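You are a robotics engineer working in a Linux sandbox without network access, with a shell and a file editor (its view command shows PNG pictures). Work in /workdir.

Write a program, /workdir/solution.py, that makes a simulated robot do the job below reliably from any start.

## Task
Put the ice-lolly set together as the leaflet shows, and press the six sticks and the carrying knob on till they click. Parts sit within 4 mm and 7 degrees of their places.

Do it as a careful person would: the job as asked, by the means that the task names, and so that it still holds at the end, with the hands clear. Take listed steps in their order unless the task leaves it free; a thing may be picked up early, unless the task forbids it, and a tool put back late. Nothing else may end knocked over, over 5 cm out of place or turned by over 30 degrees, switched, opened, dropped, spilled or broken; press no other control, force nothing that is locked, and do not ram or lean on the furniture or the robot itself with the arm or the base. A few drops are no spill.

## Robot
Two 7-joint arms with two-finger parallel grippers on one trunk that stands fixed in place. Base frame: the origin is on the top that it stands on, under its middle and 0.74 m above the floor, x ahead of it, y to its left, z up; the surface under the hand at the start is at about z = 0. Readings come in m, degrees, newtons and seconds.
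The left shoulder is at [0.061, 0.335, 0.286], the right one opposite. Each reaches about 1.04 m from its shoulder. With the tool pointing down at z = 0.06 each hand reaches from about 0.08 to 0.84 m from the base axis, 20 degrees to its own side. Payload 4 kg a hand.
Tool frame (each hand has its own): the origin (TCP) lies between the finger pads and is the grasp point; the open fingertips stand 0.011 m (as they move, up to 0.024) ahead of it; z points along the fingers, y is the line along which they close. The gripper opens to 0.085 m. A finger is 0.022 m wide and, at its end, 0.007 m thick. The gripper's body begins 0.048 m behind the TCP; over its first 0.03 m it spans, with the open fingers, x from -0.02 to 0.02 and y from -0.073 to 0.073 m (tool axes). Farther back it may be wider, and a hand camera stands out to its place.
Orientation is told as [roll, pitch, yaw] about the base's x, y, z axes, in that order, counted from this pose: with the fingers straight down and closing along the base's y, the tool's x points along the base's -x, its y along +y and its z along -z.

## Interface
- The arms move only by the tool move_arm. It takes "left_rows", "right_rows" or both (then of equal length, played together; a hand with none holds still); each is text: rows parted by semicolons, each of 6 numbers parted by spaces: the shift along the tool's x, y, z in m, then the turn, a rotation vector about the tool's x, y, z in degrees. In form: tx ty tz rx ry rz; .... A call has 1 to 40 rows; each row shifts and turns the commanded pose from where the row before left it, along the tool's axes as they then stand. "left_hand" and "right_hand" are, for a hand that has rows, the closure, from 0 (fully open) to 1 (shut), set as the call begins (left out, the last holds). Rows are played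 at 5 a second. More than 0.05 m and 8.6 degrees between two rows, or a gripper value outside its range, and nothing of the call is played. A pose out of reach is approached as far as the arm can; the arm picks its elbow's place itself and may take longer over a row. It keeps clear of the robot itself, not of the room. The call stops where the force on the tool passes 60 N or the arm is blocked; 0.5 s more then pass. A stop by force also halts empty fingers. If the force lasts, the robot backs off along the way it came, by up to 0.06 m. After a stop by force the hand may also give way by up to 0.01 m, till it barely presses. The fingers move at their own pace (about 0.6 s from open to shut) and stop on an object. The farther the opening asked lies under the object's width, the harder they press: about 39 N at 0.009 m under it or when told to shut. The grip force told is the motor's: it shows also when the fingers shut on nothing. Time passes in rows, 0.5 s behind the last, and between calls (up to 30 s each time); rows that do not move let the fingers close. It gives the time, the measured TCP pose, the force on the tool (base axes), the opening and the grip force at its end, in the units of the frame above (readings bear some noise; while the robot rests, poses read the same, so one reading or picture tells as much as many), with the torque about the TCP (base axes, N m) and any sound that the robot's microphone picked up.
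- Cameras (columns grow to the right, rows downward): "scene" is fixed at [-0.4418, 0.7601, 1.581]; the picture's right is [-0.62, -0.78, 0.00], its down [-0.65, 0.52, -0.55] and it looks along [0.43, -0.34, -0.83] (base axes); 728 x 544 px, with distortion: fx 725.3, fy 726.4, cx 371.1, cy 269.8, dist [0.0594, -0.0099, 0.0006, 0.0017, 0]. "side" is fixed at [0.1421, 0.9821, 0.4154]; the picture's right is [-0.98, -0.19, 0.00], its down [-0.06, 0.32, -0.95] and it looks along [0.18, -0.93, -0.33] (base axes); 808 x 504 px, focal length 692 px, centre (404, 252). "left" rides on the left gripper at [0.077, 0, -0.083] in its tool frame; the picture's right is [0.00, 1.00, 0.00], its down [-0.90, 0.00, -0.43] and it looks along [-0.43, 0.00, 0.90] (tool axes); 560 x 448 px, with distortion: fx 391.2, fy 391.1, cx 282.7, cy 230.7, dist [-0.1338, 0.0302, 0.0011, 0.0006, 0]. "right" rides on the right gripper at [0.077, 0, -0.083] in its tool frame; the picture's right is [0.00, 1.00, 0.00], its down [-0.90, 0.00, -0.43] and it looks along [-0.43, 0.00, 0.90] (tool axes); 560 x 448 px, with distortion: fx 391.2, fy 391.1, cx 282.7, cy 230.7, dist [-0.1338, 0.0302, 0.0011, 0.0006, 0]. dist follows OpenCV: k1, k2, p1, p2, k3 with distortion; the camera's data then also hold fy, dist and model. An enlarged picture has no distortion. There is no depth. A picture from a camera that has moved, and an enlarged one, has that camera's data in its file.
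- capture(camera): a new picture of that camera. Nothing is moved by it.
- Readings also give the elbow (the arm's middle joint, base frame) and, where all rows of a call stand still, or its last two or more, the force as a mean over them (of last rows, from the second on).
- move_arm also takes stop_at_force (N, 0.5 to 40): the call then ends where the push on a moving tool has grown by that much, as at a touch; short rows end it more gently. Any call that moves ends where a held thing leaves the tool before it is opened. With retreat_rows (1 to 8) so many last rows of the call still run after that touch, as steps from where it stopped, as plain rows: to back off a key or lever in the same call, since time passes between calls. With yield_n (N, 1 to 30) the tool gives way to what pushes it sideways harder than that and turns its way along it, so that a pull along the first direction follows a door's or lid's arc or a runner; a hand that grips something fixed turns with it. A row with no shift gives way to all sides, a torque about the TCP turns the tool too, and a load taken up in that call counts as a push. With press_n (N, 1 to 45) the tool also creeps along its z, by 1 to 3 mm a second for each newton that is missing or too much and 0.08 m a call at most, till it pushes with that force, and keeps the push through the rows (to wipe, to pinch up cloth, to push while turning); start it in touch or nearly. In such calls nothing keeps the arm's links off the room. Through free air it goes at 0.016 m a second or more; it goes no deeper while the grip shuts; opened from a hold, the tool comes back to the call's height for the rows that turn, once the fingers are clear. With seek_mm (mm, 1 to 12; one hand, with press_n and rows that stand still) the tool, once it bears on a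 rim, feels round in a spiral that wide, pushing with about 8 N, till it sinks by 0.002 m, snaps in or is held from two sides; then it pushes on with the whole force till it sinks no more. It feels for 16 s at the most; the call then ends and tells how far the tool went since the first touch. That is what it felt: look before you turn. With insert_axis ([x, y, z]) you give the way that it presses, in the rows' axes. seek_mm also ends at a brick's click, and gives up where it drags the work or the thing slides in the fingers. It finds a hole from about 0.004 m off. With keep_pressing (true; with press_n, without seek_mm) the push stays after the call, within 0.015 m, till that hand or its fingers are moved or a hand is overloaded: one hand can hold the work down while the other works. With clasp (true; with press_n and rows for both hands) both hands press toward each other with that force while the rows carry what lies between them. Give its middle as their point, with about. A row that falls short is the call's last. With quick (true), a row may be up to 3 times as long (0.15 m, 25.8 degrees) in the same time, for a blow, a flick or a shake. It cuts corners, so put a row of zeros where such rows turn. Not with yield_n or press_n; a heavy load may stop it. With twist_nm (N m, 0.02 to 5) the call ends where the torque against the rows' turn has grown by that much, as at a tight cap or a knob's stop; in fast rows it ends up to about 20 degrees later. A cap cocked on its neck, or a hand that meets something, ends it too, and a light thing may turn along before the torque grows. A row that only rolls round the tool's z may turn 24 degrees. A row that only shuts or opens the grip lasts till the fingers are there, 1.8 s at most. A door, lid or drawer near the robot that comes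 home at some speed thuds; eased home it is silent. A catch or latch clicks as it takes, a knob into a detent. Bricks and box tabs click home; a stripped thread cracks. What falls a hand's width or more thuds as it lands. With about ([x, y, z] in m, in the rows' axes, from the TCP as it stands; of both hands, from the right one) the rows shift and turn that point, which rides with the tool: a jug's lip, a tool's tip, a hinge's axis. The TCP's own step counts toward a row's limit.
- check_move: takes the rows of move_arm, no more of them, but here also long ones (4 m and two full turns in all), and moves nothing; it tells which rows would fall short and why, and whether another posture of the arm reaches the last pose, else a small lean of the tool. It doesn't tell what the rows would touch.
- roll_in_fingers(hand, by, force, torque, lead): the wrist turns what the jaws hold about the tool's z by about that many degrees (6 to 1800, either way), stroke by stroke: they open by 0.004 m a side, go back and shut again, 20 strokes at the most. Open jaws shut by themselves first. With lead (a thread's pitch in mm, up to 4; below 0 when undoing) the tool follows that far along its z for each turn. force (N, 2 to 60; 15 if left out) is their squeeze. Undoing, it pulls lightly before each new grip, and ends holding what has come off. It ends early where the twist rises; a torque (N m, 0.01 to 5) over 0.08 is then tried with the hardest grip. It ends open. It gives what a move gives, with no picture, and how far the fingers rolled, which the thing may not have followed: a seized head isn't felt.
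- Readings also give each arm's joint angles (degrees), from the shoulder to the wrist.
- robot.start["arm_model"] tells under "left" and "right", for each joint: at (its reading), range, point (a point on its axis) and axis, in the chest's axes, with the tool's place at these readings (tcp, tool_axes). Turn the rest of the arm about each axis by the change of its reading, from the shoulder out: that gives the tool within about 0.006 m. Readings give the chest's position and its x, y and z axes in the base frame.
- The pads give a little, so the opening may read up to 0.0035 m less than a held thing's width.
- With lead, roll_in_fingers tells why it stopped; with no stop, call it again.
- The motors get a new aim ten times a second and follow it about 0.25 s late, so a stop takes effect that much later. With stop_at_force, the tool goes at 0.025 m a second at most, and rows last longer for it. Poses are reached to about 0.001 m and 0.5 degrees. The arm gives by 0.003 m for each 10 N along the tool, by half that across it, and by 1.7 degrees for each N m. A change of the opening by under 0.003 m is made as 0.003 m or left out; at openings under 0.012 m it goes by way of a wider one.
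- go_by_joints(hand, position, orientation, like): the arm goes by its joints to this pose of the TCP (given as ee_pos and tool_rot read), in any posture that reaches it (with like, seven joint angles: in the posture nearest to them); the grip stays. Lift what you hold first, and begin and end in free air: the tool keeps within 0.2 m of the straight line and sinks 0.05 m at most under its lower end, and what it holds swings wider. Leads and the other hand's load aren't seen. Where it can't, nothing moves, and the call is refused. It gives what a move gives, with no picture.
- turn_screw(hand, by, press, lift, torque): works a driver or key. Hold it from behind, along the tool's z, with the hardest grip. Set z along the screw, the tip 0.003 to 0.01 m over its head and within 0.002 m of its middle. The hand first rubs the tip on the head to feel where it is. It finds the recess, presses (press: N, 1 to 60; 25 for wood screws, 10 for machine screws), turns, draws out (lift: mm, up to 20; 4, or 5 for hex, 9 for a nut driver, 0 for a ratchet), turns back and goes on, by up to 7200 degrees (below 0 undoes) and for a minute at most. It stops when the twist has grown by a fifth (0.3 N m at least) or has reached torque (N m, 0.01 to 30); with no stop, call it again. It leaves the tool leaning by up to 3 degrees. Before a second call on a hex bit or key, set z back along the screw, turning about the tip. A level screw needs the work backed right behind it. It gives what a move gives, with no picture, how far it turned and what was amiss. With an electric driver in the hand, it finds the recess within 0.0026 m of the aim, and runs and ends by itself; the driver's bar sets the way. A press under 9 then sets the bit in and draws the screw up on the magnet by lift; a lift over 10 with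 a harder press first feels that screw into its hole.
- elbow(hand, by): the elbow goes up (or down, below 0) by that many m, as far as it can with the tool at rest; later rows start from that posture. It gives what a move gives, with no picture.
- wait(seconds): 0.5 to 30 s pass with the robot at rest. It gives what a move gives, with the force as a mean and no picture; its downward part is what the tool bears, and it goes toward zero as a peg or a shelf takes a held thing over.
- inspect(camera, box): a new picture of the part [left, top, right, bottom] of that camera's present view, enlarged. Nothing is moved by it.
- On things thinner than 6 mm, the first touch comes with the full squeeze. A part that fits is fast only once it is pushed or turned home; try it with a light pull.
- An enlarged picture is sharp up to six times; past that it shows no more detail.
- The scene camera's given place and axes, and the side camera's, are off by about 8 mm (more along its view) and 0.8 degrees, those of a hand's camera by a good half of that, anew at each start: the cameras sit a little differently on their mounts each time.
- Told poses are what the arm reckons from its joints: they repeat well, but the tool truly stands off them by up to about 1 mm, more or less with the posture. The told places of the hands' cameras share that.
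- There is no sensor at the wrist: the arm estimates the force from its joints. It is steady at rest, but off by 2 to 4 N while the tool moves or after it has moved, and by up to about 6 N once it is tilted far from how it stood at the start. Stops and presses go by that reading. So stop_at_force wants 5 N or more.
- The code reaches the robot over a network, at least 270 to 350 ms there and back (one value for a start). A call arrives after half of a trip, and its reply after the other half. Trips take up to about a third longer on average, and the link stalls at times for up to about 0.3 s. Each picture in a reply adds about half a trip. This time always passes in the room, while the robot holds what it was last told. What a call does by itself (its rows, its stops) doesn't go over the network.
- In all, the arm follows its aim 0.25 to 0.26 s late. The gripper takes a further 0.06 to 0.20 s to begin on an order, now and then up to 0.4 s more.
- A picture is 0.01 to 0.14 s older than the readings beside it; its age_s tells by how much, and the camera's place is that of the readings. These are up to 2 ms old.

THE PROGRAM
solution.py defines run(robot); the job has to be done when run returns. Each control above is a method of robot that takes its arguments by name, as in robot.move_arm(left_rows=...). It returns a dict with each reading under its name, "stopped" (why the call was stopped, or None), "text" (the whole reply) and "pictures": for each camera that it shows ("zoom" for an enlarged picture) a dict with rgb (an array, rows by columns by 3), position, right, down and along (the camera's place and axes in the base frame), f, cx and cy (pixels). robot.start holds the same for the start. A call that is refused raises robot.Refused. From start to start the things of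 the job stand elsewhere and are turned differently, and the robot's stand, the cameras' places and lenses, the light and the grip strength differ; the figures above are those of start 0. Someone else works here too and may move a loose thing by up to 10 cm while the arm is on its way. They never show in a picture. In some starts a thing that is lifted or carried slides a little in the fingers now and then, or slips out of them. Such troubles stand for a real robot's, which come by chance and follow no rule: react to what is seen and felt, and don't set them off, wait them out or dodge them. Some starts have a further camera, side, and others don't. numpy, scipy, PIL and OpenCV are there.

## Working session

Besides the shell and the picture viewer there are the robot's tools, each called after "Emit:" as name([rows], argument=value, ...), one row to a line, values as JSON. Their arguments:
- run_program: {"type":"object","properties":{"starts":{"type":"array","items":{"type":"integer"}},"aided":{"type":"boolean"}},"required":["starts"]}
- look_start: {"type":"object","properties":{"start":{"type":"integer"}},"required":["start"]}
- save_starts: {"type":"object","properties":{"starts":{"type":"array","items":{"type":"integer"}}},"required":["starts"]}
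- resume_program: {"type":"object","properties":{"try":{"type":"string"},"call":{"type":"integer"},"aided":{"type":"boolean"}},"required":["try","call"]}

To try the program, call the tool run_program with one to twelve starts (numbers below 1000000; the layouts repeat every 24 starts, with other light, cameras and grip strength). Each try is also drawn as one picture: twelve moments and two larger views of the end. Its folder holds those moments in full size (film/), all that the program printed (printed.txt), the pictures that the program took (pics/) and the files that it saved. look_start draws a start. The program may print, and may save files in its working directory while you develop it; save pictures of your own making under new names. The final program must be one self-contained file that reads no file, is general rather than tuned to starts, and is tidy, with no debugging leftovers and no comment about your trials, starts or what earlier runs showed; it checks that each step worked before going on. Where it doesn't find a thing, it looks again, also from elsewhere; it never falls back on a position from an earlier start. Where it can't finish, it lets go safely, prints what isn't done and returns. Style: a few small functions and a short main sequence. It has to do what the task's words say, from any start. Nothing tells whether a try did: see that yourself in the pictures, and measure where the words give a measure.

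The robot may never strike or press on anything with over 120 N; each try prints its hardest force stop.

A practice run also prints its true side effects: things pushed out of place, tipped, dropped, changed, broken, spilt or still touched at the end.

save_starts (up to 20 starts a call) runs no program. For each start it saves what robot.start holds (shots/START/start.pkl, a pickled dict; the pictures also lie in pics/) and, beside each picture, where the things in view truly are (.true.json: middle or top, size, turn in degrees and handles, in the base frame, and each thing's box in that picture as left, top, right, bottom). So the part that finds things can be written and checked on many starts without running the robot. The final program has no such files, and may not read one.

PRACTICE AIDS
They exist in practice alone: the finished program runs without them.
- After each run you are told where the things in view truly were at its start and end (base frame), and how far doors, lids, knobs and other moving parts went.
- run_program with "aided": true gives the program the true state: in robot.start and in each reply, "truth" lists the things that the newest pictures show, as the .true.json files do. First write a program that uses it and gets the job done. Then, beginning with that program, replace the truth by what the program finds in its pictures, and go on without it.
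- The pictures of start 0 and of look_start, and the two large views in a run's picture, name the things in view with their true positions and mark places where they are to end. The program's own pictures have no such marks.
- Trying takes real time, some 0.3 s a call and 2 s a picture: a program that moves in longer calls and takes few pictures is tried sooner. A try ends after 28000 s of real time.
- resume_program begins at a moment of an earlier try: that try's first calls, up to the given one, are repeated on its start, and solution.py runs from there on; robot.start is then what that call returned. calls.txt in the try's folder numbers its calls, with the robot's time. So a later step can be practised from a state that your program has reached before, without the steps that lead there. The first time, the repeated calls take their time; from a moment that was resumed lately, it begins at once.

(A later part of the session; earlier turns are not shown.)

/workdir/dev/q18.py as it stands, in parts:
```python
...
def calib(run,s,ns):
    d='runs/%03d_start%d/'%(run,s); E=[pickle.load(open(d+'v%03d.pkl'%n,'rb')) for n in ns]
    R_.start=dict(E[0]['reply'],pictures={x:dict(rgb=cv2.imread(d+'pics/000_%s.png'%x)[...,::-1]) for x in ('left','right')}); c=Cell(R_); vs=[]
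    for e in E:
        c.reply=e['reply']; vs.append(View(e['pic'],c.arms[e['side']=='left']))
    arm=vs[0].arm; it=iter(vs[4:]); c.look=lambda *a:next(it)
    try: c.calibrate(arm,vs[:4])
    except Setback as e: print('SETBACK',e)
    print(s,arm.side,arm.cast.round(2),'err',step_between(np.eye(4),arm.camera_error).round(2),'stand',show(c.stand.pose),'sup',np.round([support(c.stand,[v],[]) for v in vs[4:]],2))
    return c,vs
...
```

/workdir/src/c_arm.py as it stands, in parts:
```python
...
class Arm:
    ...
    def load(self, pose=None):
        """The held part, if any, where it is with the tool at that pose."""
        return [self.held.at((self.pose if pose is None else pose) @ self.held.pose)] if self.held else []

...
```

```bash
cd /workdir; ls runs | tail -8; n=$(grep -n "did not go home" runs/029_start216/log.txt | head -1 | cut -d: -f1); sed -n "$((n-48)),$((n+40))p" runs/029_start216/log.txt | cut -c1-230
```

```text
024_start91
024_start92
029_start207
029_start216
029_start234
029_start253
029_start279
029_start90
376   815  . go_by_joints R 1  458.1 -320.5 379.1 w27.6 F -1.9 1.1 1.6 q [8,-1,2,97,7,67,27] ey-336 
377   817  . go_by_joints R 1  439.5 -300.4 138.3 w27.6 F -1.6 -0.7 1.4 q [13,27,-1,108,15,53,52] ey-293 
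378   819  . go_by_joints R 1  528.5 -267.2 138.4 w27.6 F -2.9 0.2 0.4 q [14,37,-2,89,14,62,53] ey-275 
379   820  .  R 1 _hand=0.43 527.9 -268.5 121.0 w48.4 F -1.2 1.3 -0.5 q [14,38,-2,91,14,59,53] ey-274 
380   820 refit green stick v380 sup 0.44 d 0.1 0.3 0.4 0.8 0.1 -0.2 at 511.5 -332.4 12.5 102.6 0.5 -14.0
380   820 best green stick v380 ['0.44 511.6 -331.9 13.1 102.8 0.5 -13.9']
381   823  .  R 2 _hand=0.72 525.5 -279.9 73.0 w23.6 F -0.8 1.9 -0.6 q [12,42,-1,94,15,51,52] ey-275 
382   826  .  R 1 force=9 522.2 -286.5 39.4 w23.6 F -1.8 1.5 2.8 q [12,44,-1,96,16,46,52] ey-276 
383   827  .  R 1 _hand=0.99 522.4 -286.3 39.9 w8.8 F -1.8 1.5 3.1 q [12,44,-1,96,16,46,52] ey-276 
384   829  .  R 5  522.2 -286.2 115.0 w8.8 F -2.3 0.8 0.7 q [12,37,-1,93,14,56,55] ey-284 
384   829 plan_handover 0.1s ('247.7 -54.1 192.8 88.0 -53.2 30.7', 9.4)
385   831  .  R 4  521.7 -285.9 226.3 w8.8 F -0.8 0.4 1.7 q [11,29,-2,84,12,73,59] ey-297 
386   834  . go_by_joints R 1  352.2 -215.1 166.5 w8.8 F 1.1 -0.2 1.4 q [8,34,0,99,-13,80,25] ey-302 
387   837  . go_by_joints R 1  248.5 -124.8 204.5 w8.8 F 1.5 -1.9 -0.4 q [5,39,1,113,-38,87,-9] ey-311 
388   840  . go_by_joints R 1  247.7 -54.5 274.6 w8.8 F 1.7 -0.3 0.2 q [0,44,0,128,-62,93,-45] ey-333 
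389   841  .  R 3  247.6 -54.1 192.0 w8.8 F 2.7 0.5 0.0 q [1,58,0,126,-62,87,-34] ey-331 
390   845  . go_by_joints L 1  280.0 65.3 308.8 w52.8 F -0.8 -0.3 2.3 q [7,6,-6,117,-45,72,-30] ey330 
391   846  .  L 1 _hand=0.42 281.2 66.2 309.0 w50.0 F -1.3 -0.3 0.7 q [7,6,-6,117,-45,72,-30] ey330 
393   846 refit green stick v392 sup 0.47 d -0.6 0.4 -2.1 2.4 -0.6 0.3 at 249.8 -11.1 222.9 28.5 -37.4 -151.5
393   846 check_hold 0.4s -38.7 0.3 35.5 -117.1 -0.2 -89.4
394   849  .  L 2 _hand=0.72 265.8 33.4 270.0 w24.0 F -1.6 -0.8 0.8 q [14,9,-3,125,-54,62,-23] ey319 
395   852  .  L 1 force=9 257.1 11.6 245.1 w23.6 F -1.2 0.5 0.0 q [17,12,-6,127,-58,56,-20] ey310 
396   853  .  L 1 _hand=0.99 257.6 10.4 244.8 w10.0 F -1.5 -0.3 0.5 q [17,12,-6,127,-58,56,-20] ey310 
397   854  .  R 1 _hand=0.68 247.5 -53.9 192.5 w26.8 F 2.9 0.5 0.0 q [1,57,0,126,-62,87,-34] ey-331 
398   856  .  R 3  281.3 -115.6 194.0 w26.8 F 4.9 0.1 -0.6 q [-6,57,4,119,-53,94,-38] ey-372 
399   857  .  R 3  281.8 -114.9 274.1 w26.8 F 2.6 0.0 0.4 q [-6,44,4,120,-53,100,-47] ey-366 
400   860  . go_by_joints R 1  325.6 -211.6 330.0 w26.8 F 0.8 -0.5 1.2 q [-4,8,1,103,-26,90,-24] ey-339 
401   863  . go_by_joints R 1  329.1 -330.2 595.2 w26.8 F 0.0 1.4 -1.0 q [0,-28,0,85,0,82,1] ey-335 
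402   864  .  R 1  329.4 -329.8 594.4 w26.8 F 0.0 1.8 -0.6 q [0,-28,0,85,0,82,0] ey-333 
403   867  . go_by_joints L 1  282.2 18.4 222.5 w10.0 F -1.8 -0.4 1.1 q [32,17,-2,109,-29,61,12] ey268 
404   870  . go_by_joints L 1  374.4 4.1 235.5 w10.0 F -0.2 -0.1 -1.6 q [44,23,-2,91,1,66,43] ey217 
405   871  .  L 2  374.8 4.4 205.5 w10.0 F -2.4 -0.6 0.2 q [44,25,-2,94,1,61,44] ey211 
406   871 refit green stick v406 sup 0.37 d -0.3 0.2 -0.4 0.6 3.0 0.1 at 374.6 4.4 173.1 0.5 3.3 89.9
406   871 check_hold 0.3s -0.2 0.2 32.4 -0.5 2.9 -0.2
406   871 refit rack v406 sup 0.38 d 0.1 0.4 -0.0 0.0 0.0 0.0 at 334.8 70.6 85.1 -0.0 0.0 -89.8
406   871 target 0.2s -0.1 -0.2 -0.0 0.0 -0.0 0.2
407   874  .  L 1  374.7 2.8 205.1 w10.0 F -0.7 -0.2 -0.3 q [47,26,-1,92,3,64,40] ey198 
408   874 refit green stick v408 sup 0.38 d -0.1 0.4 0.8 0.3 0.3 -0.4 at 374.3 4.6 173.6 0.3 0.2 90.0
408   874 check_hold 0.3s -0.2 0.6 31.6 -0.8 3.2 0.2
408   874 refit rack v408 sup 0.33 d -0.1 -0.4 0.0 0.0 0.0 0.1 at 334.4 70.6 85.1 -0.0 0.0 -89.8
408   874 target 0.3s -0.0 -0.1 -0.0 0.0 0.0 -0.0
409   876  .  L 1  374.5 2.7 204.7 w10.0 F -1.2 -0.1 -0.7 q [47,26,-1,92,3,64,40] ey198 
410   879  .  L 2 force=9 374.9 3.5 139.4 w10.0 F -0.9 -1.1 -0.7 q [47,31,-1,98,4,53,39] ey174 
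411   882  .  L 12 ess_n=32 378.0 2.5 137.4 w10.0 F -5.4 6.1 31.8 q [46,31,-2,98,4,52,40] ey177 
411   882    off 1.1 -3.1 2.0 -0.1 1.0 0.1
412   886  .  L 12 ess_n=44 378.4 1.6 136.5 w10.4 F -6.9 7.2 44.3 q [46,32,-2,98,4,52,40] ey177 
413   887  .  L 3  371.5 3.0 182.2 w10.0 F -1.1 -0.8 -0.7 q [47,28,-2,94,5,61,38] ey188 heard: snap
413   887    off 0.8 3.2 22.5 0.4 -1.2 0.0
413   887 PRINT the green stick did not go home in its seat
414   888  . wait R 1 conds=0.5 329.4 -329.6 594.4 w26.8 F 0.1 1.7 -0.9 q [0,-28,0,85,0,82,0] ey-334 
415   890  . go_by_joints L 1  374.9 3.3 204.3 w10.0 F 0.0 0.3 -1.0 q [46,26,-2,92,4,64,39] ey199 
416   891  .  L 1  375.0 2.4 205.2 w10.0 F -0.9 0.1 -0.7 q [46,27,-3,92,4,64,40] ey199 
417   891 refit green stick v417 sup 0.34 d 0.6 -0.3 2.1 -0.5 -15.0 -0.1 at 374.9 4.9 175.8 -0.2 -15.0 89.9
418   895  . go_by_joints R 1  348.7 -269.8 510.6 w26.8 F -1.1 1.2 0.9 q [4,-23,0,95,-7,77,-38] ey-347 
419   898  . go_by_joints R 1  342.1 -214.0 430.6 w26.8 F -1.0 1.7 -0.4 q [6,-18,0,104,-16,73,-76] ey-350 
420   901  . go_by_joints R 1  313.0 -165.7 359.9 w26.8 F -1.7 0.5 -0.4 q [9,-14,-1,114,-23,68,-114] ey-351 
421   902  .  R 1 _hand=0 313.0 -165.2 359.5 w85.2 F -1.6 1.0 -1.1 q [9,-13,-1,113,-24,68,-114] ey-351 
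423   906  . go_by_joints R 1  342.0 -214.3 431.0 w85.2 F -2.5 1.5 -0.2 q [7,-18,0,104,-16,73,-76] ey-350 
424   909  . go_by_joints R 1  349.5 -270.4 511.8 w85.2 F -0.2 1.7 0.9 q [3,-23,0,94,-8,77,-38] ey-344 
425   912  . go_by_joints R 1  328.8 -330.0 595.6 w85.2 F -1.9 1.5 0.0 q [0,-28,0,85,0,82,0] ey-335 
426   913  .  R 1  328.9 -329.7 593.9 w85.2 F -2.7 2.1 0.2 q [0,-28,0,85,0,82,0] ey-337 
426   913 refit green stick v417 sup 0.36 d 0.3 -0.2 3.3 -0.1 -13.5 0.3 at 374.9 4.6 177.0 0.1 -13.5 90.2
426   913 PRINT the green stick has slid in the left hand
427   915  . wait R 1 conds=0.5 329.1 -329.9 593.7 w85.2 F -2.6 1.8 0.0 q [0,-28,0,85,0,82,0] ey-336 
428   916  . go_by_joints L 1  374.3 9.2 201.5 w10.0 F 0.1 1.5 0.6 q [39,20,-2,103,-8,49,54] ey242 
429   918  .  L 1  374.8 10.0 200.3 w10.0 F -0.3 3.1 1.1 q [38,21,-2,103,-8,50,54] ey242 
430   918 refit green stick v430 sup 0.46 d 0.3 0.1 1.7 0.5 -8.1 0.5 at 374.8 5.9 174.4 0.7 -8.4 90.5
431   922  . go_by_joints R 1  367.7 -253.3 503.5 w85.2 F -0.6 1.5 -0.8 q [6,-21,0,96,-8,73,-39] ey-351 
432   925  . go_by_joints R 1  364.9 -179.1 409.7 w85.2 F -0.4 0.5 1.9 q [12,-15,-1,106,-16,65,-79] ey-358 
433   928  . go_by_joints R 1  328.8 -120.4 320.2 w85.2 F -1.3 1.4 1.3 q [20,-8,-1,117,-22,56,-120] ey-355 
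434   929  .  R 1 _hand=0 328.9 -120.6 320.3 w85.2 F -1.1 1.8 0.6 q [20,-8,0,117,-23,56,-120] ey-354 
436   933  . go_by_joints R 1  365.0 -178.5 410.2 w85.2 F -2.0 1.2 1.1 q [14,-15,0,106,-16,65,-80] ey-361 
437   936  . go_by_joints R 1  367.6 -253.0 503.6 w85.2 F -1.9 1.1 0.4 q [6,-21,0,96,-8,74,-39] ey-352 
438   939  . go_by_joints R 1  329.0 -330.0 595.1 w85.2 F -1.3 1.5 0.9 q [0,-28,0,85,0,82,0] ey-336 
439   940  .  R 1  329.3 -330.0 595.1 w85.2 F -1.4 1.5 1.3 q [0,-28,0,85,0,82,0] ey-336 
439   940 refit green stick v430 sup 0.34 d 0.2 0.0 1.8 0.4 -8.2 0.4 at 374.8 5.9 174.5 0.6 -8.5 90.5
439   940 check_hold 73.4s -0.6 0.1 25.8 -1.0 -18.6 -0.2
439   940 refit rack v430 sup 0.39 d 8.6 0.7 -0.0 0.0 0.0 -1.3 at 335.1 62.1 85.1 -0.0 0.0 -91.0
439   940 target 0.1s -0.0 0.0 0.0 -0.0 -0.0 0.0
440   942  .  L 2  374.1 1.8 198.1 w10.0 F -1.6 0.1 -0.3 q [31,19,-7,109,-18,42,67] ey264 
441   942 refit green stick v441 sup 0.47 d 0.1 -0.1 -0.6 0.4 0.1 0.2 at 374.5 -5.9 172.8 0.4 0.3 89.5
442   946  . go_by_joints R 1  365.9 -256.9 502.9 w85.2 F -1.2 0.6 0.8 q [5,-21,0,96,-8,74,-38] ey-349 
443   949  . go_by_joints R 1  363.0 -186.8 410.0 w85.2 F -1.3 1.5 -1.1 q [11,-15,0,106,-16,66,-78] ey-356 
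444   952  . go_by_joints R 1  328.3 -132.4 321.5 w85.2 F -1.5 1.0 -1.2 q [15,-8,-3,117,-24,58,-117] ey-351 
445   953  .  R 1 _hand=0 328.5 -132.4 321.5 w85.2 F -1.5 1.1 -1.1 q [15,-8,-3,117,-24,58,-117] ey-351 
447   957  . go_by_joints R 1  362.7 -187.5 409.7 w85.2 F -0.5 0.5 0.9 q [12,-15,0,106,-16,66,-78] ey-358 
448   960  . go_by_joints R 1  365.3 -257.4 502.9 w85.2 F -2.7 2.3 -1.1 q [5,-22,0,96,-8,74,-38] ey-350 
449   963  . go_by_joints R 1  329.1 -330.2 594.7 w85.2 F -1.7 2.0 0.0 q [0,-28,0,85,0,82,0] ey-336 
450   964  .  R 1  329.3 -330.1 594.8 w85.2 F -1.4 2.5 0.1 q [0,-28,0,85,0,82,0] ey-336 
```

```bash
cd /workdir; n=$(grep -n "white stick did not go home" runs/029_start207/log.txt | head -1 | cut -d: -f1); sed -n "$((n-42)),$((n+25))p" runs/029_start207/log.txt | cut -c1-230; echo; n=$(grep -n "pink mould did not go home" runs/029_start207/log.txt | head -1 | cut -d: -f1); sed -n "$((n-32)),$((n+22))p" runs/029_start207/log.txt | cut -c1-200
```

```text
595  1279  . go_by_joints L 1  328.9 329.8 594.8 w66.0 F 3.2 2.0 0.1 q [0,-28,0,85,0,82,0] ey335 
596  1280  .  L 1  329.7 330.4 595.0 w66.0 F 3.7 1.3 -0.1 q [0,-28,0,85,0,82,0] ey335 
597  1283  . go_by_joints R 1  238.9 -47.0 222.9 w9.9 F -1.1 -0.4 -0.9 q [35,12,-1,115,-27,61,8] ey-284 
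598  1286  . go_by_joints R 1  284.7 -29.9 236.5 w9.9 F -1.0 -0.9 -1.7 q [50,14,-3,105,1,62,36] ey-258 
599  1287  .  R 2  285.3 -30.6 205.2 w9.9 F -1.6 -1.0 -0.1 q [50,16,-4,108,1,56,36] ey-245 
600  1287 refit white stick v600 sup 0.29 d -7.0 -0.3 -1.0 -0.3 -0.5 0.4 at 284.9 -23.9 171.7 -0.4 -0.5 -89.9
601  1292  . go_by_joints L 1  326.0 252.7 512.7 w66.0 F 0.9 2.0 1.3 q [10,-27,0,97,-6,77,-45] ey367 
602  1295  . go_by_joints L 1  289.0 184.9 433.1 w66.0 F 1.8 3.2 0.7 q [17,-26,-1,108,-13,72,-88] ey389 
603  1298  . go_by_joints L 1  223.3 138.8 357.7 w66.0 F 0.1 0.2 2.4 q [28,-25,-1,120,-18,66,-135] ey419 
604  1300  .  L 1 _hand=0 223.6 138.9 358.0 w84.7 F -0.3 0.8 2.0 q [29,-25,0,120,-18,66,-134] ey419 
606  1304  . go_by_joints L 1  287.6 184.9 433.2 w84.7 F 0.5 1.5 2.0 q [17,-26,-1,108,-13,72,-88] ey390 
607  1307  . go_by_joints L 1  325.6 252.8 513.3 w84.7 F 2.3 0.2 1.9 q [10,-27,0,97,-6,77,-44] ey368 
608  1310  . go_by_joints L 1  328.9 330.3 595.2 w84.7 F 3.1 1.4 0.2 q [0,-28,0,85,0,82,0] ey335 
609  1312  .  L 1  329.4 329.4 595.0 w84.7 F 1.9 1.2 0.5 q [0,-28,0,85,0,82,0] ey334 
609  1312 refit white stick v600 sup 0.12 NONE at 285.2 -30.9 172.7 -0.1 -0.0 -90.4
609  1312 refit white stick v600 sup 0.09 NONE at 285.2 -42.7 183.1 -0.2 -80.0 -90.1
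609  1312 refit white stick v600 sup 0.28 d -0.7 -0.1 -0.3 0.2 14.4 0.3 at 285.1 -40.6 177.3 -0.2 -40.7 -89.8
609  1312 refit white stick v600 sup 0.27 d 4.6 -0.0 0.9 0.2 -10.8 0.4 at 285.1 -40.5 177.6 -0.2 -40.9 -89.8
609  1312 refit white stick v600 sup 0.08 NONE at 285.2 -24.8 174.2 -0.1 30.0 -90.4
609  1312 refit white stick v600 sup 0.09 NONE at 285.3 -20.8 177.6 -0.3 55.0 -90.6
609  1312 refit white stick v600 sup 0.11 NONE at 285.3 -18.6 182.5 -0.9 80.0 -91.2
609  1312 check_hold 32.6s -0.3 -0.0 32.7 -0.0 -0.0 0.1
609  1312 refit rack v600 sup 0.43 d 0.2 -0.1 0.0 0.0 -0.0 0.1 at 325.1 35.2 84.8 0.0 0.0 -90.3
609  1312 target 0.2s -0.5 -0.3 -0.0 0.0 -0.0 0.2
610  1316  .  R 1  284.4 -29.3 205.3 w9.9 F -1.4 -1.0 0.1 q [50,16,-4,108,1,56,36] ey-245 
611  1319  .  R 2 force=9 285.1 -30.3 153.2 w9.9 F -0.2 -0.7 -0.2 q [52,20,-2,114,1,46,36] ey-218 stopped in row 2 (right hand): the force on the tool changed by as much as was asked; the commanded pose now lies on the row's line,
611  1319    off -0.5 0.6 -13.2 -0.2 0.2 -0.3
612  1321  .  R 1 force=9 285.0 -30.0 153.1 w9.9 F -0.7 -0.9 -0.1 q [52,20,-2,113,1,46,36] ey-218 stopped in row 1 (right hand): the force on the tool changed by as much as was asked; the commanded pose now lies on the row's line,
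612  1321    off -0.2 0.5 -13.1 -0.3 0.1 -0.3
613  1322  .  R 1  285.8 -29.8 156.2 w9.9 F -0.6 -1.1 -1.7 q [52,20,-2,112,1,47,36] ey-218 
614  1323  .  R 1 force=9 285.6 -30.0 152.8 w9.9 F -0.8 -0.9 0.0 q [52,21,-2,113,1,47,36] ey-216 stopped in row 1 (right hand): the force on the tool changed by as much as was asked; the commanded pose now lies on the row's line, 
614  1323    off -0.2 -0.7 -12.8 0.1 -0.3 0.3
615  1324  .  R 1  282.6 -29.3 156.3 w9.9 F -0.3 -1.0 -0.2 q [52,20,-2,113,1,46,36] ey-221 
616  1326  .  R 1 force=9 283.5 -29.9 153.0 w9.9 F -1.5 -0.8 0.3 q [51,20,-2,114,1,46,36] ey-220 stopped in row 1 (right hand): the force on the tool changed by as much as was asked; the commanded pose now lies on the row's line, 
616  1326    off -0.1 0.8 -13.0 -0.2 0.4 -0.2
617  1327  .  R 1  283.9 -30.7 156.1 w9.9 F -1.5 -0.7 -1.0 q [52,20,-2,113,1,47,36] ey-219 
618  1328  .  R 1 force=9 284.7 -31.1 152.6 w9.9 F -1.1 -0.6 0.2 q [51,21,-2,113,1,46,36] ey-217 heard: snap | stopped in row 1 (right hand): the force on the tool changed by as much as was asked; the commanded pose now lies on th
618  1328    off 0.5 0.2 -12.6 0.0 -0.3 -0.2
619  1329  .  R 1  283.8 -29.2 155.7 w9.9 F -1.1 -3.5 -1.0 q [51,20,-2,113,1,47,36] ey-218 
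620  1330  .  R 1 force=9 284.9 -27.3 152.8 w9.9 F -0.2 -1.0 -0.6 q [52,21,-2,113,1,46,36] ey-217 heard: pop | stopped in row 1 (right hand): the force on the tool changed by as much as was asked; the commanded pose now lies on th
620  1330    off 0.7 0.4 -12.8 -0.1 0.1 0.0
621  1332  .  R 2  283.5 -29.7 205.4 w9.9 F -1.2 0.0 -1.1 q [51,16,-3,108,1,56,36] ey-244 heard: snap
621  1332 PRINT the white stick did not go home in its seat
622  1333  . wait R 1 conds=0.5 283.7 -29.7 205.0 w9.9 F -1.2 0.1 -1.3 q [51,16,-3,108,1,56,36] ey-244 
622  1333 plan_putting_down 0.3s 570.3 -310.0 86.7 -0.0 0.0 -179.9
622  1333 route 1s ['283.7 -29.7 236.7', '350.0 -150.0 236.7', '570.3 -310.0 236.7']
623  1336  .  R 2  283.3 -30.0 237.2 w9.9 F -1.0 -0.5 -1.7 q [50,14,-3,105,1,62,36] ey-258 
624  1338  . go_by_joints R 1  350.2 -150.6 236.9 w9.9 F -1.3 -0.2 -1.7 q [32,9,0,110,0,60,13] ey-299 
625  1340  . go_by_joints R 1  569.9 -310.0 236.4 w9.9 F -0.5 0.5 -0.8 q [2,30,0,79,0,71,-2] ey-327 
626  1342  .  R 4  572.4 -309.6 130.6 w9.9 F -2.6 -0.5 15.4 q [2,37,0,88,0,55,-2] ey-326 
626  1342    off 2.1 -0.4 -8.9 0.2 -0.0 -0.1
627  1343  .  R 1 force=9 571.9 -309.3 130.5 w9.9 F -1.1 -0.8 0.6 q [2,37,0,88,0,55,-2] ey-326 stopped in row 1 (right hand): the force on the tool changed by as much as was asked; the commanded pose now lies on the row's line, as
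627  1343    off 1.7 -0.8 -44.8 0.1 0.2 -0.1
628  1344  .  R 1 _hand=0.71 571.2 -310.0 130.3 w24.1 F -0.3 -0.1 -1.0 q [2,37,0,88,0,54,-2] ey-326 
629  1346  .  R 3  571.2 -309.7 200.2 w24.1 F -0.3 -1.0 -1.8 q [2,32,0,83,0,65,-2] ey-327 
629  1346 plan_picking 0.2s ('49', 'white stick', '570.0 -310.0 54.0 0.0 0.0 180.0', 'right', 9.4, 23.4, '570.0 -310.0 86.5 0.0 0.0 180.0')
630  1347  . go_by_joints R 1  569.7 -310.2 170.7 w24.1 F -0.1 0.2 -0.5 q [2,34,0,85,0,60,-2] ey-327 
631  1349  .  R 1 _hand=0.43 570.5 -309.5 172.4 w49.0 F 0.2 0.1 -1.2 q [2,34,0,85,0,61,-2] ey-325 
632  1349 refit white stick v632 sup 0.07 NONE at 570.0 -310.0 54.0 0.0 0.0 180.0
632  1349 best white stick v632 []
632  1349 PRINT the white stick is not where it was
633  1352  . wait R 1 conds=0.5 570.4 -309.6 172.4 w49.0 F 0.2 0.0 -1.2 q [2,34,0,85,0,61,-2] ey-325 
633  1352 route 1s ['570.4 -309.6 172.4', '440.0 -300.0 172.4', '329.2 -330.0 594.9']
634  1354  . go_by_joints R 1  439.7 -300.3 172.6 w49.0 F -0.3 -0.3 -1.4 q [4,19,0,110,0,50,-5] ey-325 
635  1357  . go_by_joints R 1  328.5 -330.2 595.1 w49.0 F -0.8 -1.3 -1.8 q [0,-28,1,85,0,82,0] ey-337 
636  1358  .  R 1  330.3 -329.6 595.1 w49.0 F -1.2 -1.4 -2.0 q [0,-28,0,85,0,82,0] ey-335 
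637  1362  . go_by_joints R 1  484.3 -336.2 278.5 w49.0 F -1.5 -0.5 0.2 q [4,5,-2,112,14,44,-34] ey-333 
638  1363  .  R 1 _hand=0 484.4 -336.3 278.7 w84.7 F -1.7 -0.5 0.4 q [4,5,-2,112,14,44,-34] ey-333 

196   396  .  L 2 _hand=0.52 290.7 493.2 134.4 w41.1 F 1.2 0.6 1.1 q [-35,13,1,130,-1,36,56] ey388 
197   398  .  L 1 force=9 292.3 492.7 98.7 w41.1 F 0.2 0.0 -0.1 q [-35,18,1,134,-1,27,57] ey409 
198   399  .  L 1 _hand=0.99 292.3 492.8 99.0 w26.9 F 0.3 0.1 0.1 q [-35,18,1,134,-1,27,57] ey409 
199   401  .  L 5  292.6 493.8 174.9 w26.9 F -2.6 0.9 1.6 q [-35,7,1,127,0,45,56] ey365 
200   403  .  L 3  292.9 493.8 250.1 w26.9 F 0.6 0.7 0.9 q [-34,0,1,118,0,61,56] ey335 
201   406  . go_by_joints L 1  408.1 258.4 254.7 w26.9 F -0.2 1.0 0.1 q [9,9,-3,106,1,63,44] ey325 
202   409  . go_by_joints L 1  283.2 -31.3 249.5 w26.9 F 1.9 -0.9 -1.0 q [57,19,-2,95,1,66,32] ey221 
203   410  .  L 2  282.9 -30.5 206.7 w26.9 F -1.0 -0.6 -0.9 q [57,21,-2,100,1,59,31] ey206 
204   410 refit pink mould v204 sup 0.64 d 0.7 0.8 0.6 0.7 0.1 -0.3 at 282.2 -28.8 107.5 0.8 0.0 89.6
204   410 check_hold 0.3s -2.1 1.4 99.2 -1.2 -0.2 0.0
204   410 refit rack v204 sup 0.66 d -0.3 0.3 -0.0 0.0 -0.0 0.1 at 324.2 36.0 85.2 0.0 0.0 -90.4
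204   410 target 0.2s 0.0 -0.0 0.0 -0.0 0.0 -0.0
205   412  .  L 1  283.0 -31.4 205.2 w26.9 F 0.1 -1.4 -0.7 q [57,21,-2,100,2,58,30] ey206 
206   417  .  L 2 force=9 283.2 -31.5 125.7 w26.9 F 0.2 1.7 3.6 q [57,28,-2,107,3,44,29] ey167 stopped in row 2 (left hand): the force on the tool changed by as much as was asked; the commanded pose n
206   417    off 0.0 -0.2 -4.8 0.0 0.0 0.1
207   418  .  L 1 force=9 283.1 -31.7 125.2 w26.9 F -1.6 2.8 11.0 q [57,28,-2,107,3,44,29] ey166 
207   418    off 0.2 -0.1 -4.3 0.1 0.0 0.1
208   419  .  L 1  282.4 -31.7 125.5 w26.9 F 0.7 0.9 3.6 q [57,28,-2,107,3,44,29] ey166 
208   419    off 0.2 -1.1 2.7 0.0 0.0 0.0
209   420  .  L 1 force=9 282.0 -31.7 125.4 w26.9 F 1.4 1.8 11.3 q [57,28,-2,107,3,44,28] ey166 
209   420    off 0.3 -0.8 -4.5 0.2 0.0 0.0
210   421  .  L 1  282.9 -31.8 125.5 w26.9 F -1.8 1.5 6.9 q [57,28,-3,107,3,45,29] ey166 
210   421    off 0.3 2.0 2.9 -0.3 -0.1 0.2
211   422  .  L 1 force=9 282.8 -31.4 125.9 w26.9 F -1.0 1.4 0.8 q [57,28,-3,107,3,44,29] ey167 stopped in row 1 (left hand): the force on the tool changed by as much as was asked; the commanded pose 
211   422    off -0.1 2.0 -5.0 -0.2 -0.1 0.2
212   423  .  L 1  282.3 -29.6 127.8 w26.9 F -1.9 -1.0 -0.5 q [57,28,-3,107,3,44,29] ey170 
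213   425  .  L 1 force=9 283.6 -29.4 125.8 w26.9 F -1.3 -0.1 -0.4 q [57,28,-2,107,3,45,29] ey167 stopped in row 1 (left hand): the force on the tool changed by as much as was asked; the commanded pos
213   425    off -0.3 -0.6 -4.9 0.1 -0.4 -0.2
214   426  .  L 1  281.8 -32.1 127.9 w26.9 F 0.0 1.1 -0.3 q [57,28,-3,106,3,45,29] ey167 
215   427  .  L 1 force=9 282.8 -33.2 125.7 w26.9 F -0.2 0.5 2.8 q [57,28,-3,106,3,44,29] ey166 stopped in row 1 (left hand): the force on the tool changed by as much as was asked; the commanded pose 
215   427    off -0.1 0.2 -4.8 -0.2 0.1 -0.2
216   428  .  L 3  282.5 -31.6 205.6 w26.9 F 0.7 0.5 -0.2 q [56,21,-4,100,3,58,30] ey208 
216   428 PRINT the pink mould did not go home in its seat
217   430  . wait R 1 conds=0.5 329.0 -330.2 594.7 w85.3 F -1.5 -1.0 0.3 q [0,-28,0,85,0,82,0] ey-337 
218   431  . go_by_joints L 1  283.3 -31.3 205.9 w26.9 F -1.0 0.7 1.2 q [58,21,-1,100,1,58,31] ey205 
219   432  .  L 1  283.1 -31.2 204.4 w26.9 F -0.1 0.5 0.9 q [58,21,-1,100,2,58,30] ey203 
220   432 refit pink mould v220 sup 0.62 d -0.7 -0.5 -5.0 -0.2 0.1 -0.1 at 284.8 -29.8 100.2 -0.6 -0.0 89.1
221   436  . go_by_joints R 1  314.2 -282.9 499.9 w85.3 F -1.4 -1.5 -0.1 q [0,-28,0,98,-8,79,-35] ey-336 
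222   439  . go_by_joints R 1  277.0 -237.7 413.8 w85.3 F -1.0 -1.1 0.0 q [2,-28,0,112,-16,76,-72] ey-342 
223   441  . go_by_joints R 1  222.5 -199.2 340.5 w85.3 F -0.7 -1.4 -0.4 q [4,-28,0,124,-24,74,-109] ey-349 
224   442  .  R 1 _hand=0 222.4 -199.0 341.5 w85.3 F -0.6 -1.4 -0.6 q [4,-28,0,124,-24,74,-109] ey-349 
226   446  . go_by_joints R 1  277.1 -238.5 414.3 w85.3 F -1.6 -0.8 -0.6 q [4,-28,1,111,-15,76,-73] ey-349 
227   449  . go_by_joints R 1  314.0 -282.2 500.7 w85.3 F -1.1 -0.9 -0.5 q [1,-28,0,98,-8,79,-36] ey-338 
228   452  . go_by_joints R 1  329.4 -329.8 594.8 w85.3 F -0.9 -0.3 -1.8 q [0,-28,0,85,0,82,0] ey-337 
229   453  .  R 1  329.2 -329.8 594.4 w85.3 F -0.9 -0.2 -2.0 q [0,-28,0,85,0,82,0] ey-337 
229   453 refit pink mould v220 sup 0.59 d -1.7 -0.9 -4.5 -0.5 0.6 0.1 at 285.2 -30.8 100.7 -0.8 0.4 89.3
229   453 check_hold 43.2s -0.3 0.7 104.1 -0.7 0.4 -0.0
229   453 refit rack v220 sup 0.66 d 1.3 -0.0 0.0 0.0 -0.0 0.3 at 324.1 34.8 85.2 0.0 0.0 -90.2
229   453 target 0.1s 0.0 0.0 -0.0 0.0 0.0 -0.0
230   455  .  L 1  283.2 -32.0 210.4 w26.9 F 2.1 2.0 0.9 q [57,21,-2,99,1,60,31] ey203 
231   455 refit pink mould v231 sup 0.60 d 1.0 -0.2 -0.5 -0.0 -0.4 -0.2 at 283.2 -30.3 105.8 0.3 -0.2 89.9
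232   459  . go_by_joints R 1  313.2 -283.1 498.6 w85.3 F -1.8 -1.2 0.5 q [1,-28,0,98,-8,79,-36] ey-339 
233   461  . go_by_joints R 1  275.6 -240.3 413.7 w85.3 F -0.8 -2.3 -0.6 q [2,-28,0,111,-16,77,-72] ey-342 
234   464  . go_by_joints R 1  221.7 -201.0 341.7 w85.3 F 0.7 -1.7 -0.6 q [4,-28,1,124,-23,74,-109] ey-350 
235   465  .  R 1 _hand=0 221.7 -201.1 341.8 w85.3 F 0.7 -1.7 -0.5 q [4,-28,1,124,-23,74,-109] ey-349 
```

```bash
cd /workdir; export OMP_NUM_THREADS=1; cat > dev/vm.py <<'E'
import sys,pickle,cv2,numpy as np,glob
# vm.py run_dir n n ... : raw (gamma lifted) beside overlay
d='runs/'+sys.argv[1]+'/'; ims=[]
for n in sys.argv[2:]:
    im=pickle.load(open(d+'v%03d.pkl'%int(n),'rb'))['pic']['rgb'][...,::-1].copy()
    o=[f for f in glob.glob(d+'o%03d_*'%int(n)) if 'rack' not in f]
    for i in [im]+[cv2.imread(f) for f in o[:1]]:
        i=i.copy(); cv2.putText(i,n,(3,14),0,.5,(0,0,255),1); ims.append(i)
while len(ims)%3: ims.append(np.zeros_like(ims[0]))
cv2.imwrite('v/a.png',np.vstack([np.hstack(ims[i:i+3]) for i in range(0,len(ims),3)]))
E
python3 dev/vm.py 029_start207 600 605; cp v/a.png v/b.png; python3 dev/vm.py 029_start216 408 417 422; grep -n "ess_n" runs/029_start*/log.txt -A0 -B2 | grep -E "ess_n|snap" | cut -c10-150 | sed 's/q \[.*ey[-0-9]*//' | head -90
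```

```text
start207/log.txt:367:283   567  .  R 12 ess_n=32 367.0 36.9 136.9 w9.9 F -4.6 -5.2 32.8  heard: snap
start207/log.txt:425:329   674  .  L 12 ess_n=32 366.0 98.7 138.0 w9.9 F -4.7 1.8 31.7  heard: snap
start207/log.txt:481:370   756  .  R 12 ess_n=32 366.4 -31.2 142.7 w10.5 F -3.7 -5.2 32.0  heard: snap
start207/log.txt:640:514  1118  .  L 12 ess_n=32 285.2 33.9 140.7 w9.9 F -5.7 5.5 32.9  heard: snap
start207/log.txt:678:539  1164  .  R 12 ess_n=32 286.5 101.9 144.3 w9.9 F -4.6 -6.2 31.3  heard: snap
start216/log.txt:420:325   705  .  R 12 ess_n=32 376.5 72.6 138.5 w10.0 F -4.4 -6.9 30.8  heard: snap
start216/log.txt:475:368   800  .  L 12 ess_n=32 375.6 135.4 139.4 w10.0 F -3.5 5.2 32.3  heard: snap
start216/log.txt:531:411   882  .  L 12 ess_n=32 378.0 2.5 137.4 w10.0 F -5.4 6.1 31.8  
start216/log.txt:533:412   886  .  L 12 ess_n=44 378.4 1.6 136.5 w10.4 F -6.9 7.2 44.3  
start234/log.txt:321:257   532  .  L 12 ess_n=32 381.5 98.2 138.4 w10.0 F -3.0 4.4 31.8  heard: snap
start234/log.txt:379:300   619  .  R 12 ess_n=32 376.1 165.7 137.9 w10.0 F -4.0 -9.0 31.0  heard: snap
start234/log.txt:483:383   791  .  L 12 ess_n=32 388.2 31.1 138.1 w10.0 F 0.9 4.1 32.3  heard: snap
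start234/log.txt:563:451   919  .  L 12 ess_n=32 301.5 89.2 139.8 w10.0 F -3.8 1.3 31.2  heard: snap
start234/log.txt:595:473   960  .  R 12 ess_n=32 295.8 157.8 139.2 w10.0 F -4.9 -7.1 31.8  heard: snap
start234/log.txt:657:520  1062  .  R 12 ess_n=32 308.1 27.4 140.2 w10.0 F -5.1 -6.7 32.9  heard: snap
start234/log.txt:683:539  1096  .  R 12 ess_n=32 341.7 95.0 178.6 w27.6 F -4.2 -8.9 31.1  heard: snap
start253/log.txt:375:286   613  .  R 12 ess_n=32 325.4 73.2 134.7 w9.9 F -0.3 -4.3 32.1  heard: snap
start253/log.txt:471:362   774  .  L 12 ess_n=32 325.5 1.4 137.6 w9.9 F -2.8 5.0 32.0  heard: snap
start253/log.txt:529:406   871  .  L 12 ess_n=32 245.1 69.2 139.5 w9.9 F -3.4 1.2 31.5  heard: snap
start253/log.txt:567:431   918  .  R 12 ess_n=32 246.3 138.1 135.0 w9.9 F -1.8 -3.7 31.9  heard: snap
start253/log.txt:622:473  1012  .  R 12 ess_n=32 246.6 5.3 135.0 w9.9 F -3.1 -2.6 31.7  heard: snap
start253/log.txt:649:492  1048  .  R 12 ess_n=32 291.3 73.3 163.3 w27.7 F 0.5 -4.2 23.4  heard: snap
start279/log.txt:434:346   777  .  R 12 ess_n=32 364.2 37.0 134.8 w9.9 F 0.1 -5.3 31.4  heard: snap
start279/log.txt:489:391   884  .  L 12 ess_n=32 364.9 100.8 135.2 w9.9 F -3.8 5.1 31.4  heard: snap
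start279/log.txt:544:431   968  .  R 12 ess_n=32 364.7 -30.5 135.1 w9.9 F -1.0 -3.0 32.1  heard: snap
start279/log.txt:598:473  1059  .  R 12 ess_n=32 284.2 38.6 135.1 w9.9 F -4.9 -4.0 31.9  heard: snap
start279/log.txt:625:491  1094  .  R 12 ess_n=32 285.0 101.8 135.0 w9.9 F -3.5 -5.2 30.8  heard: snap
start279/log.txt:741:587  1282  .  L 12 ess_n=32 284.5 -32.5 135.1 w9.9 F -4.6 4.7 30.9  heard: snap
start279/log.txt:770:608  1320  .  R 12 ess_n=32 328.9 35.9 154.1 w27.2 F 0.3 -3.3 19.5  heard: snap
start90/log.txt:418:326   724  .  L 12 ess_n=32 383.5 94.1 138.0 w10.4 F -5.6 3.8 31.8  heard: snap
start90/log.txt:469:366   810  .  R 12 ess_n=32 376.6 164.2 137.8 w10.0 F -2.5 -6.6 31.8  heard: snap
start90/log.txt:550:430   944  .  L 12 ess_n=32 389.2 28.3 139.0 w10.0 F -6.1 4.4 31.7  heard: snap
start90/log.txt:603:471  1027  .  L 12 ess_n=32 303.8 87.9 135.3 w10.0 F -6.7 3.6 32.9  heard: snap
start90/log.txt:643:500  1082  .  R 12 ess_n=32 294.9 156.1 138.2 w10.0 F -4.6 -7.2 32.0  heard: snap
start90/log.txt:704:548  1187  .  R 12 ess_n=32 309.2 26.9 139.2 w10.0 F -5.8 -3.3 33.1  heard: snap
start90/log.txt:735:570  1228  .  L 12 ess_n=32 345.4 92.3 174.1 w27.6 F -7.7 3.3 29.1  heard: snap
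```

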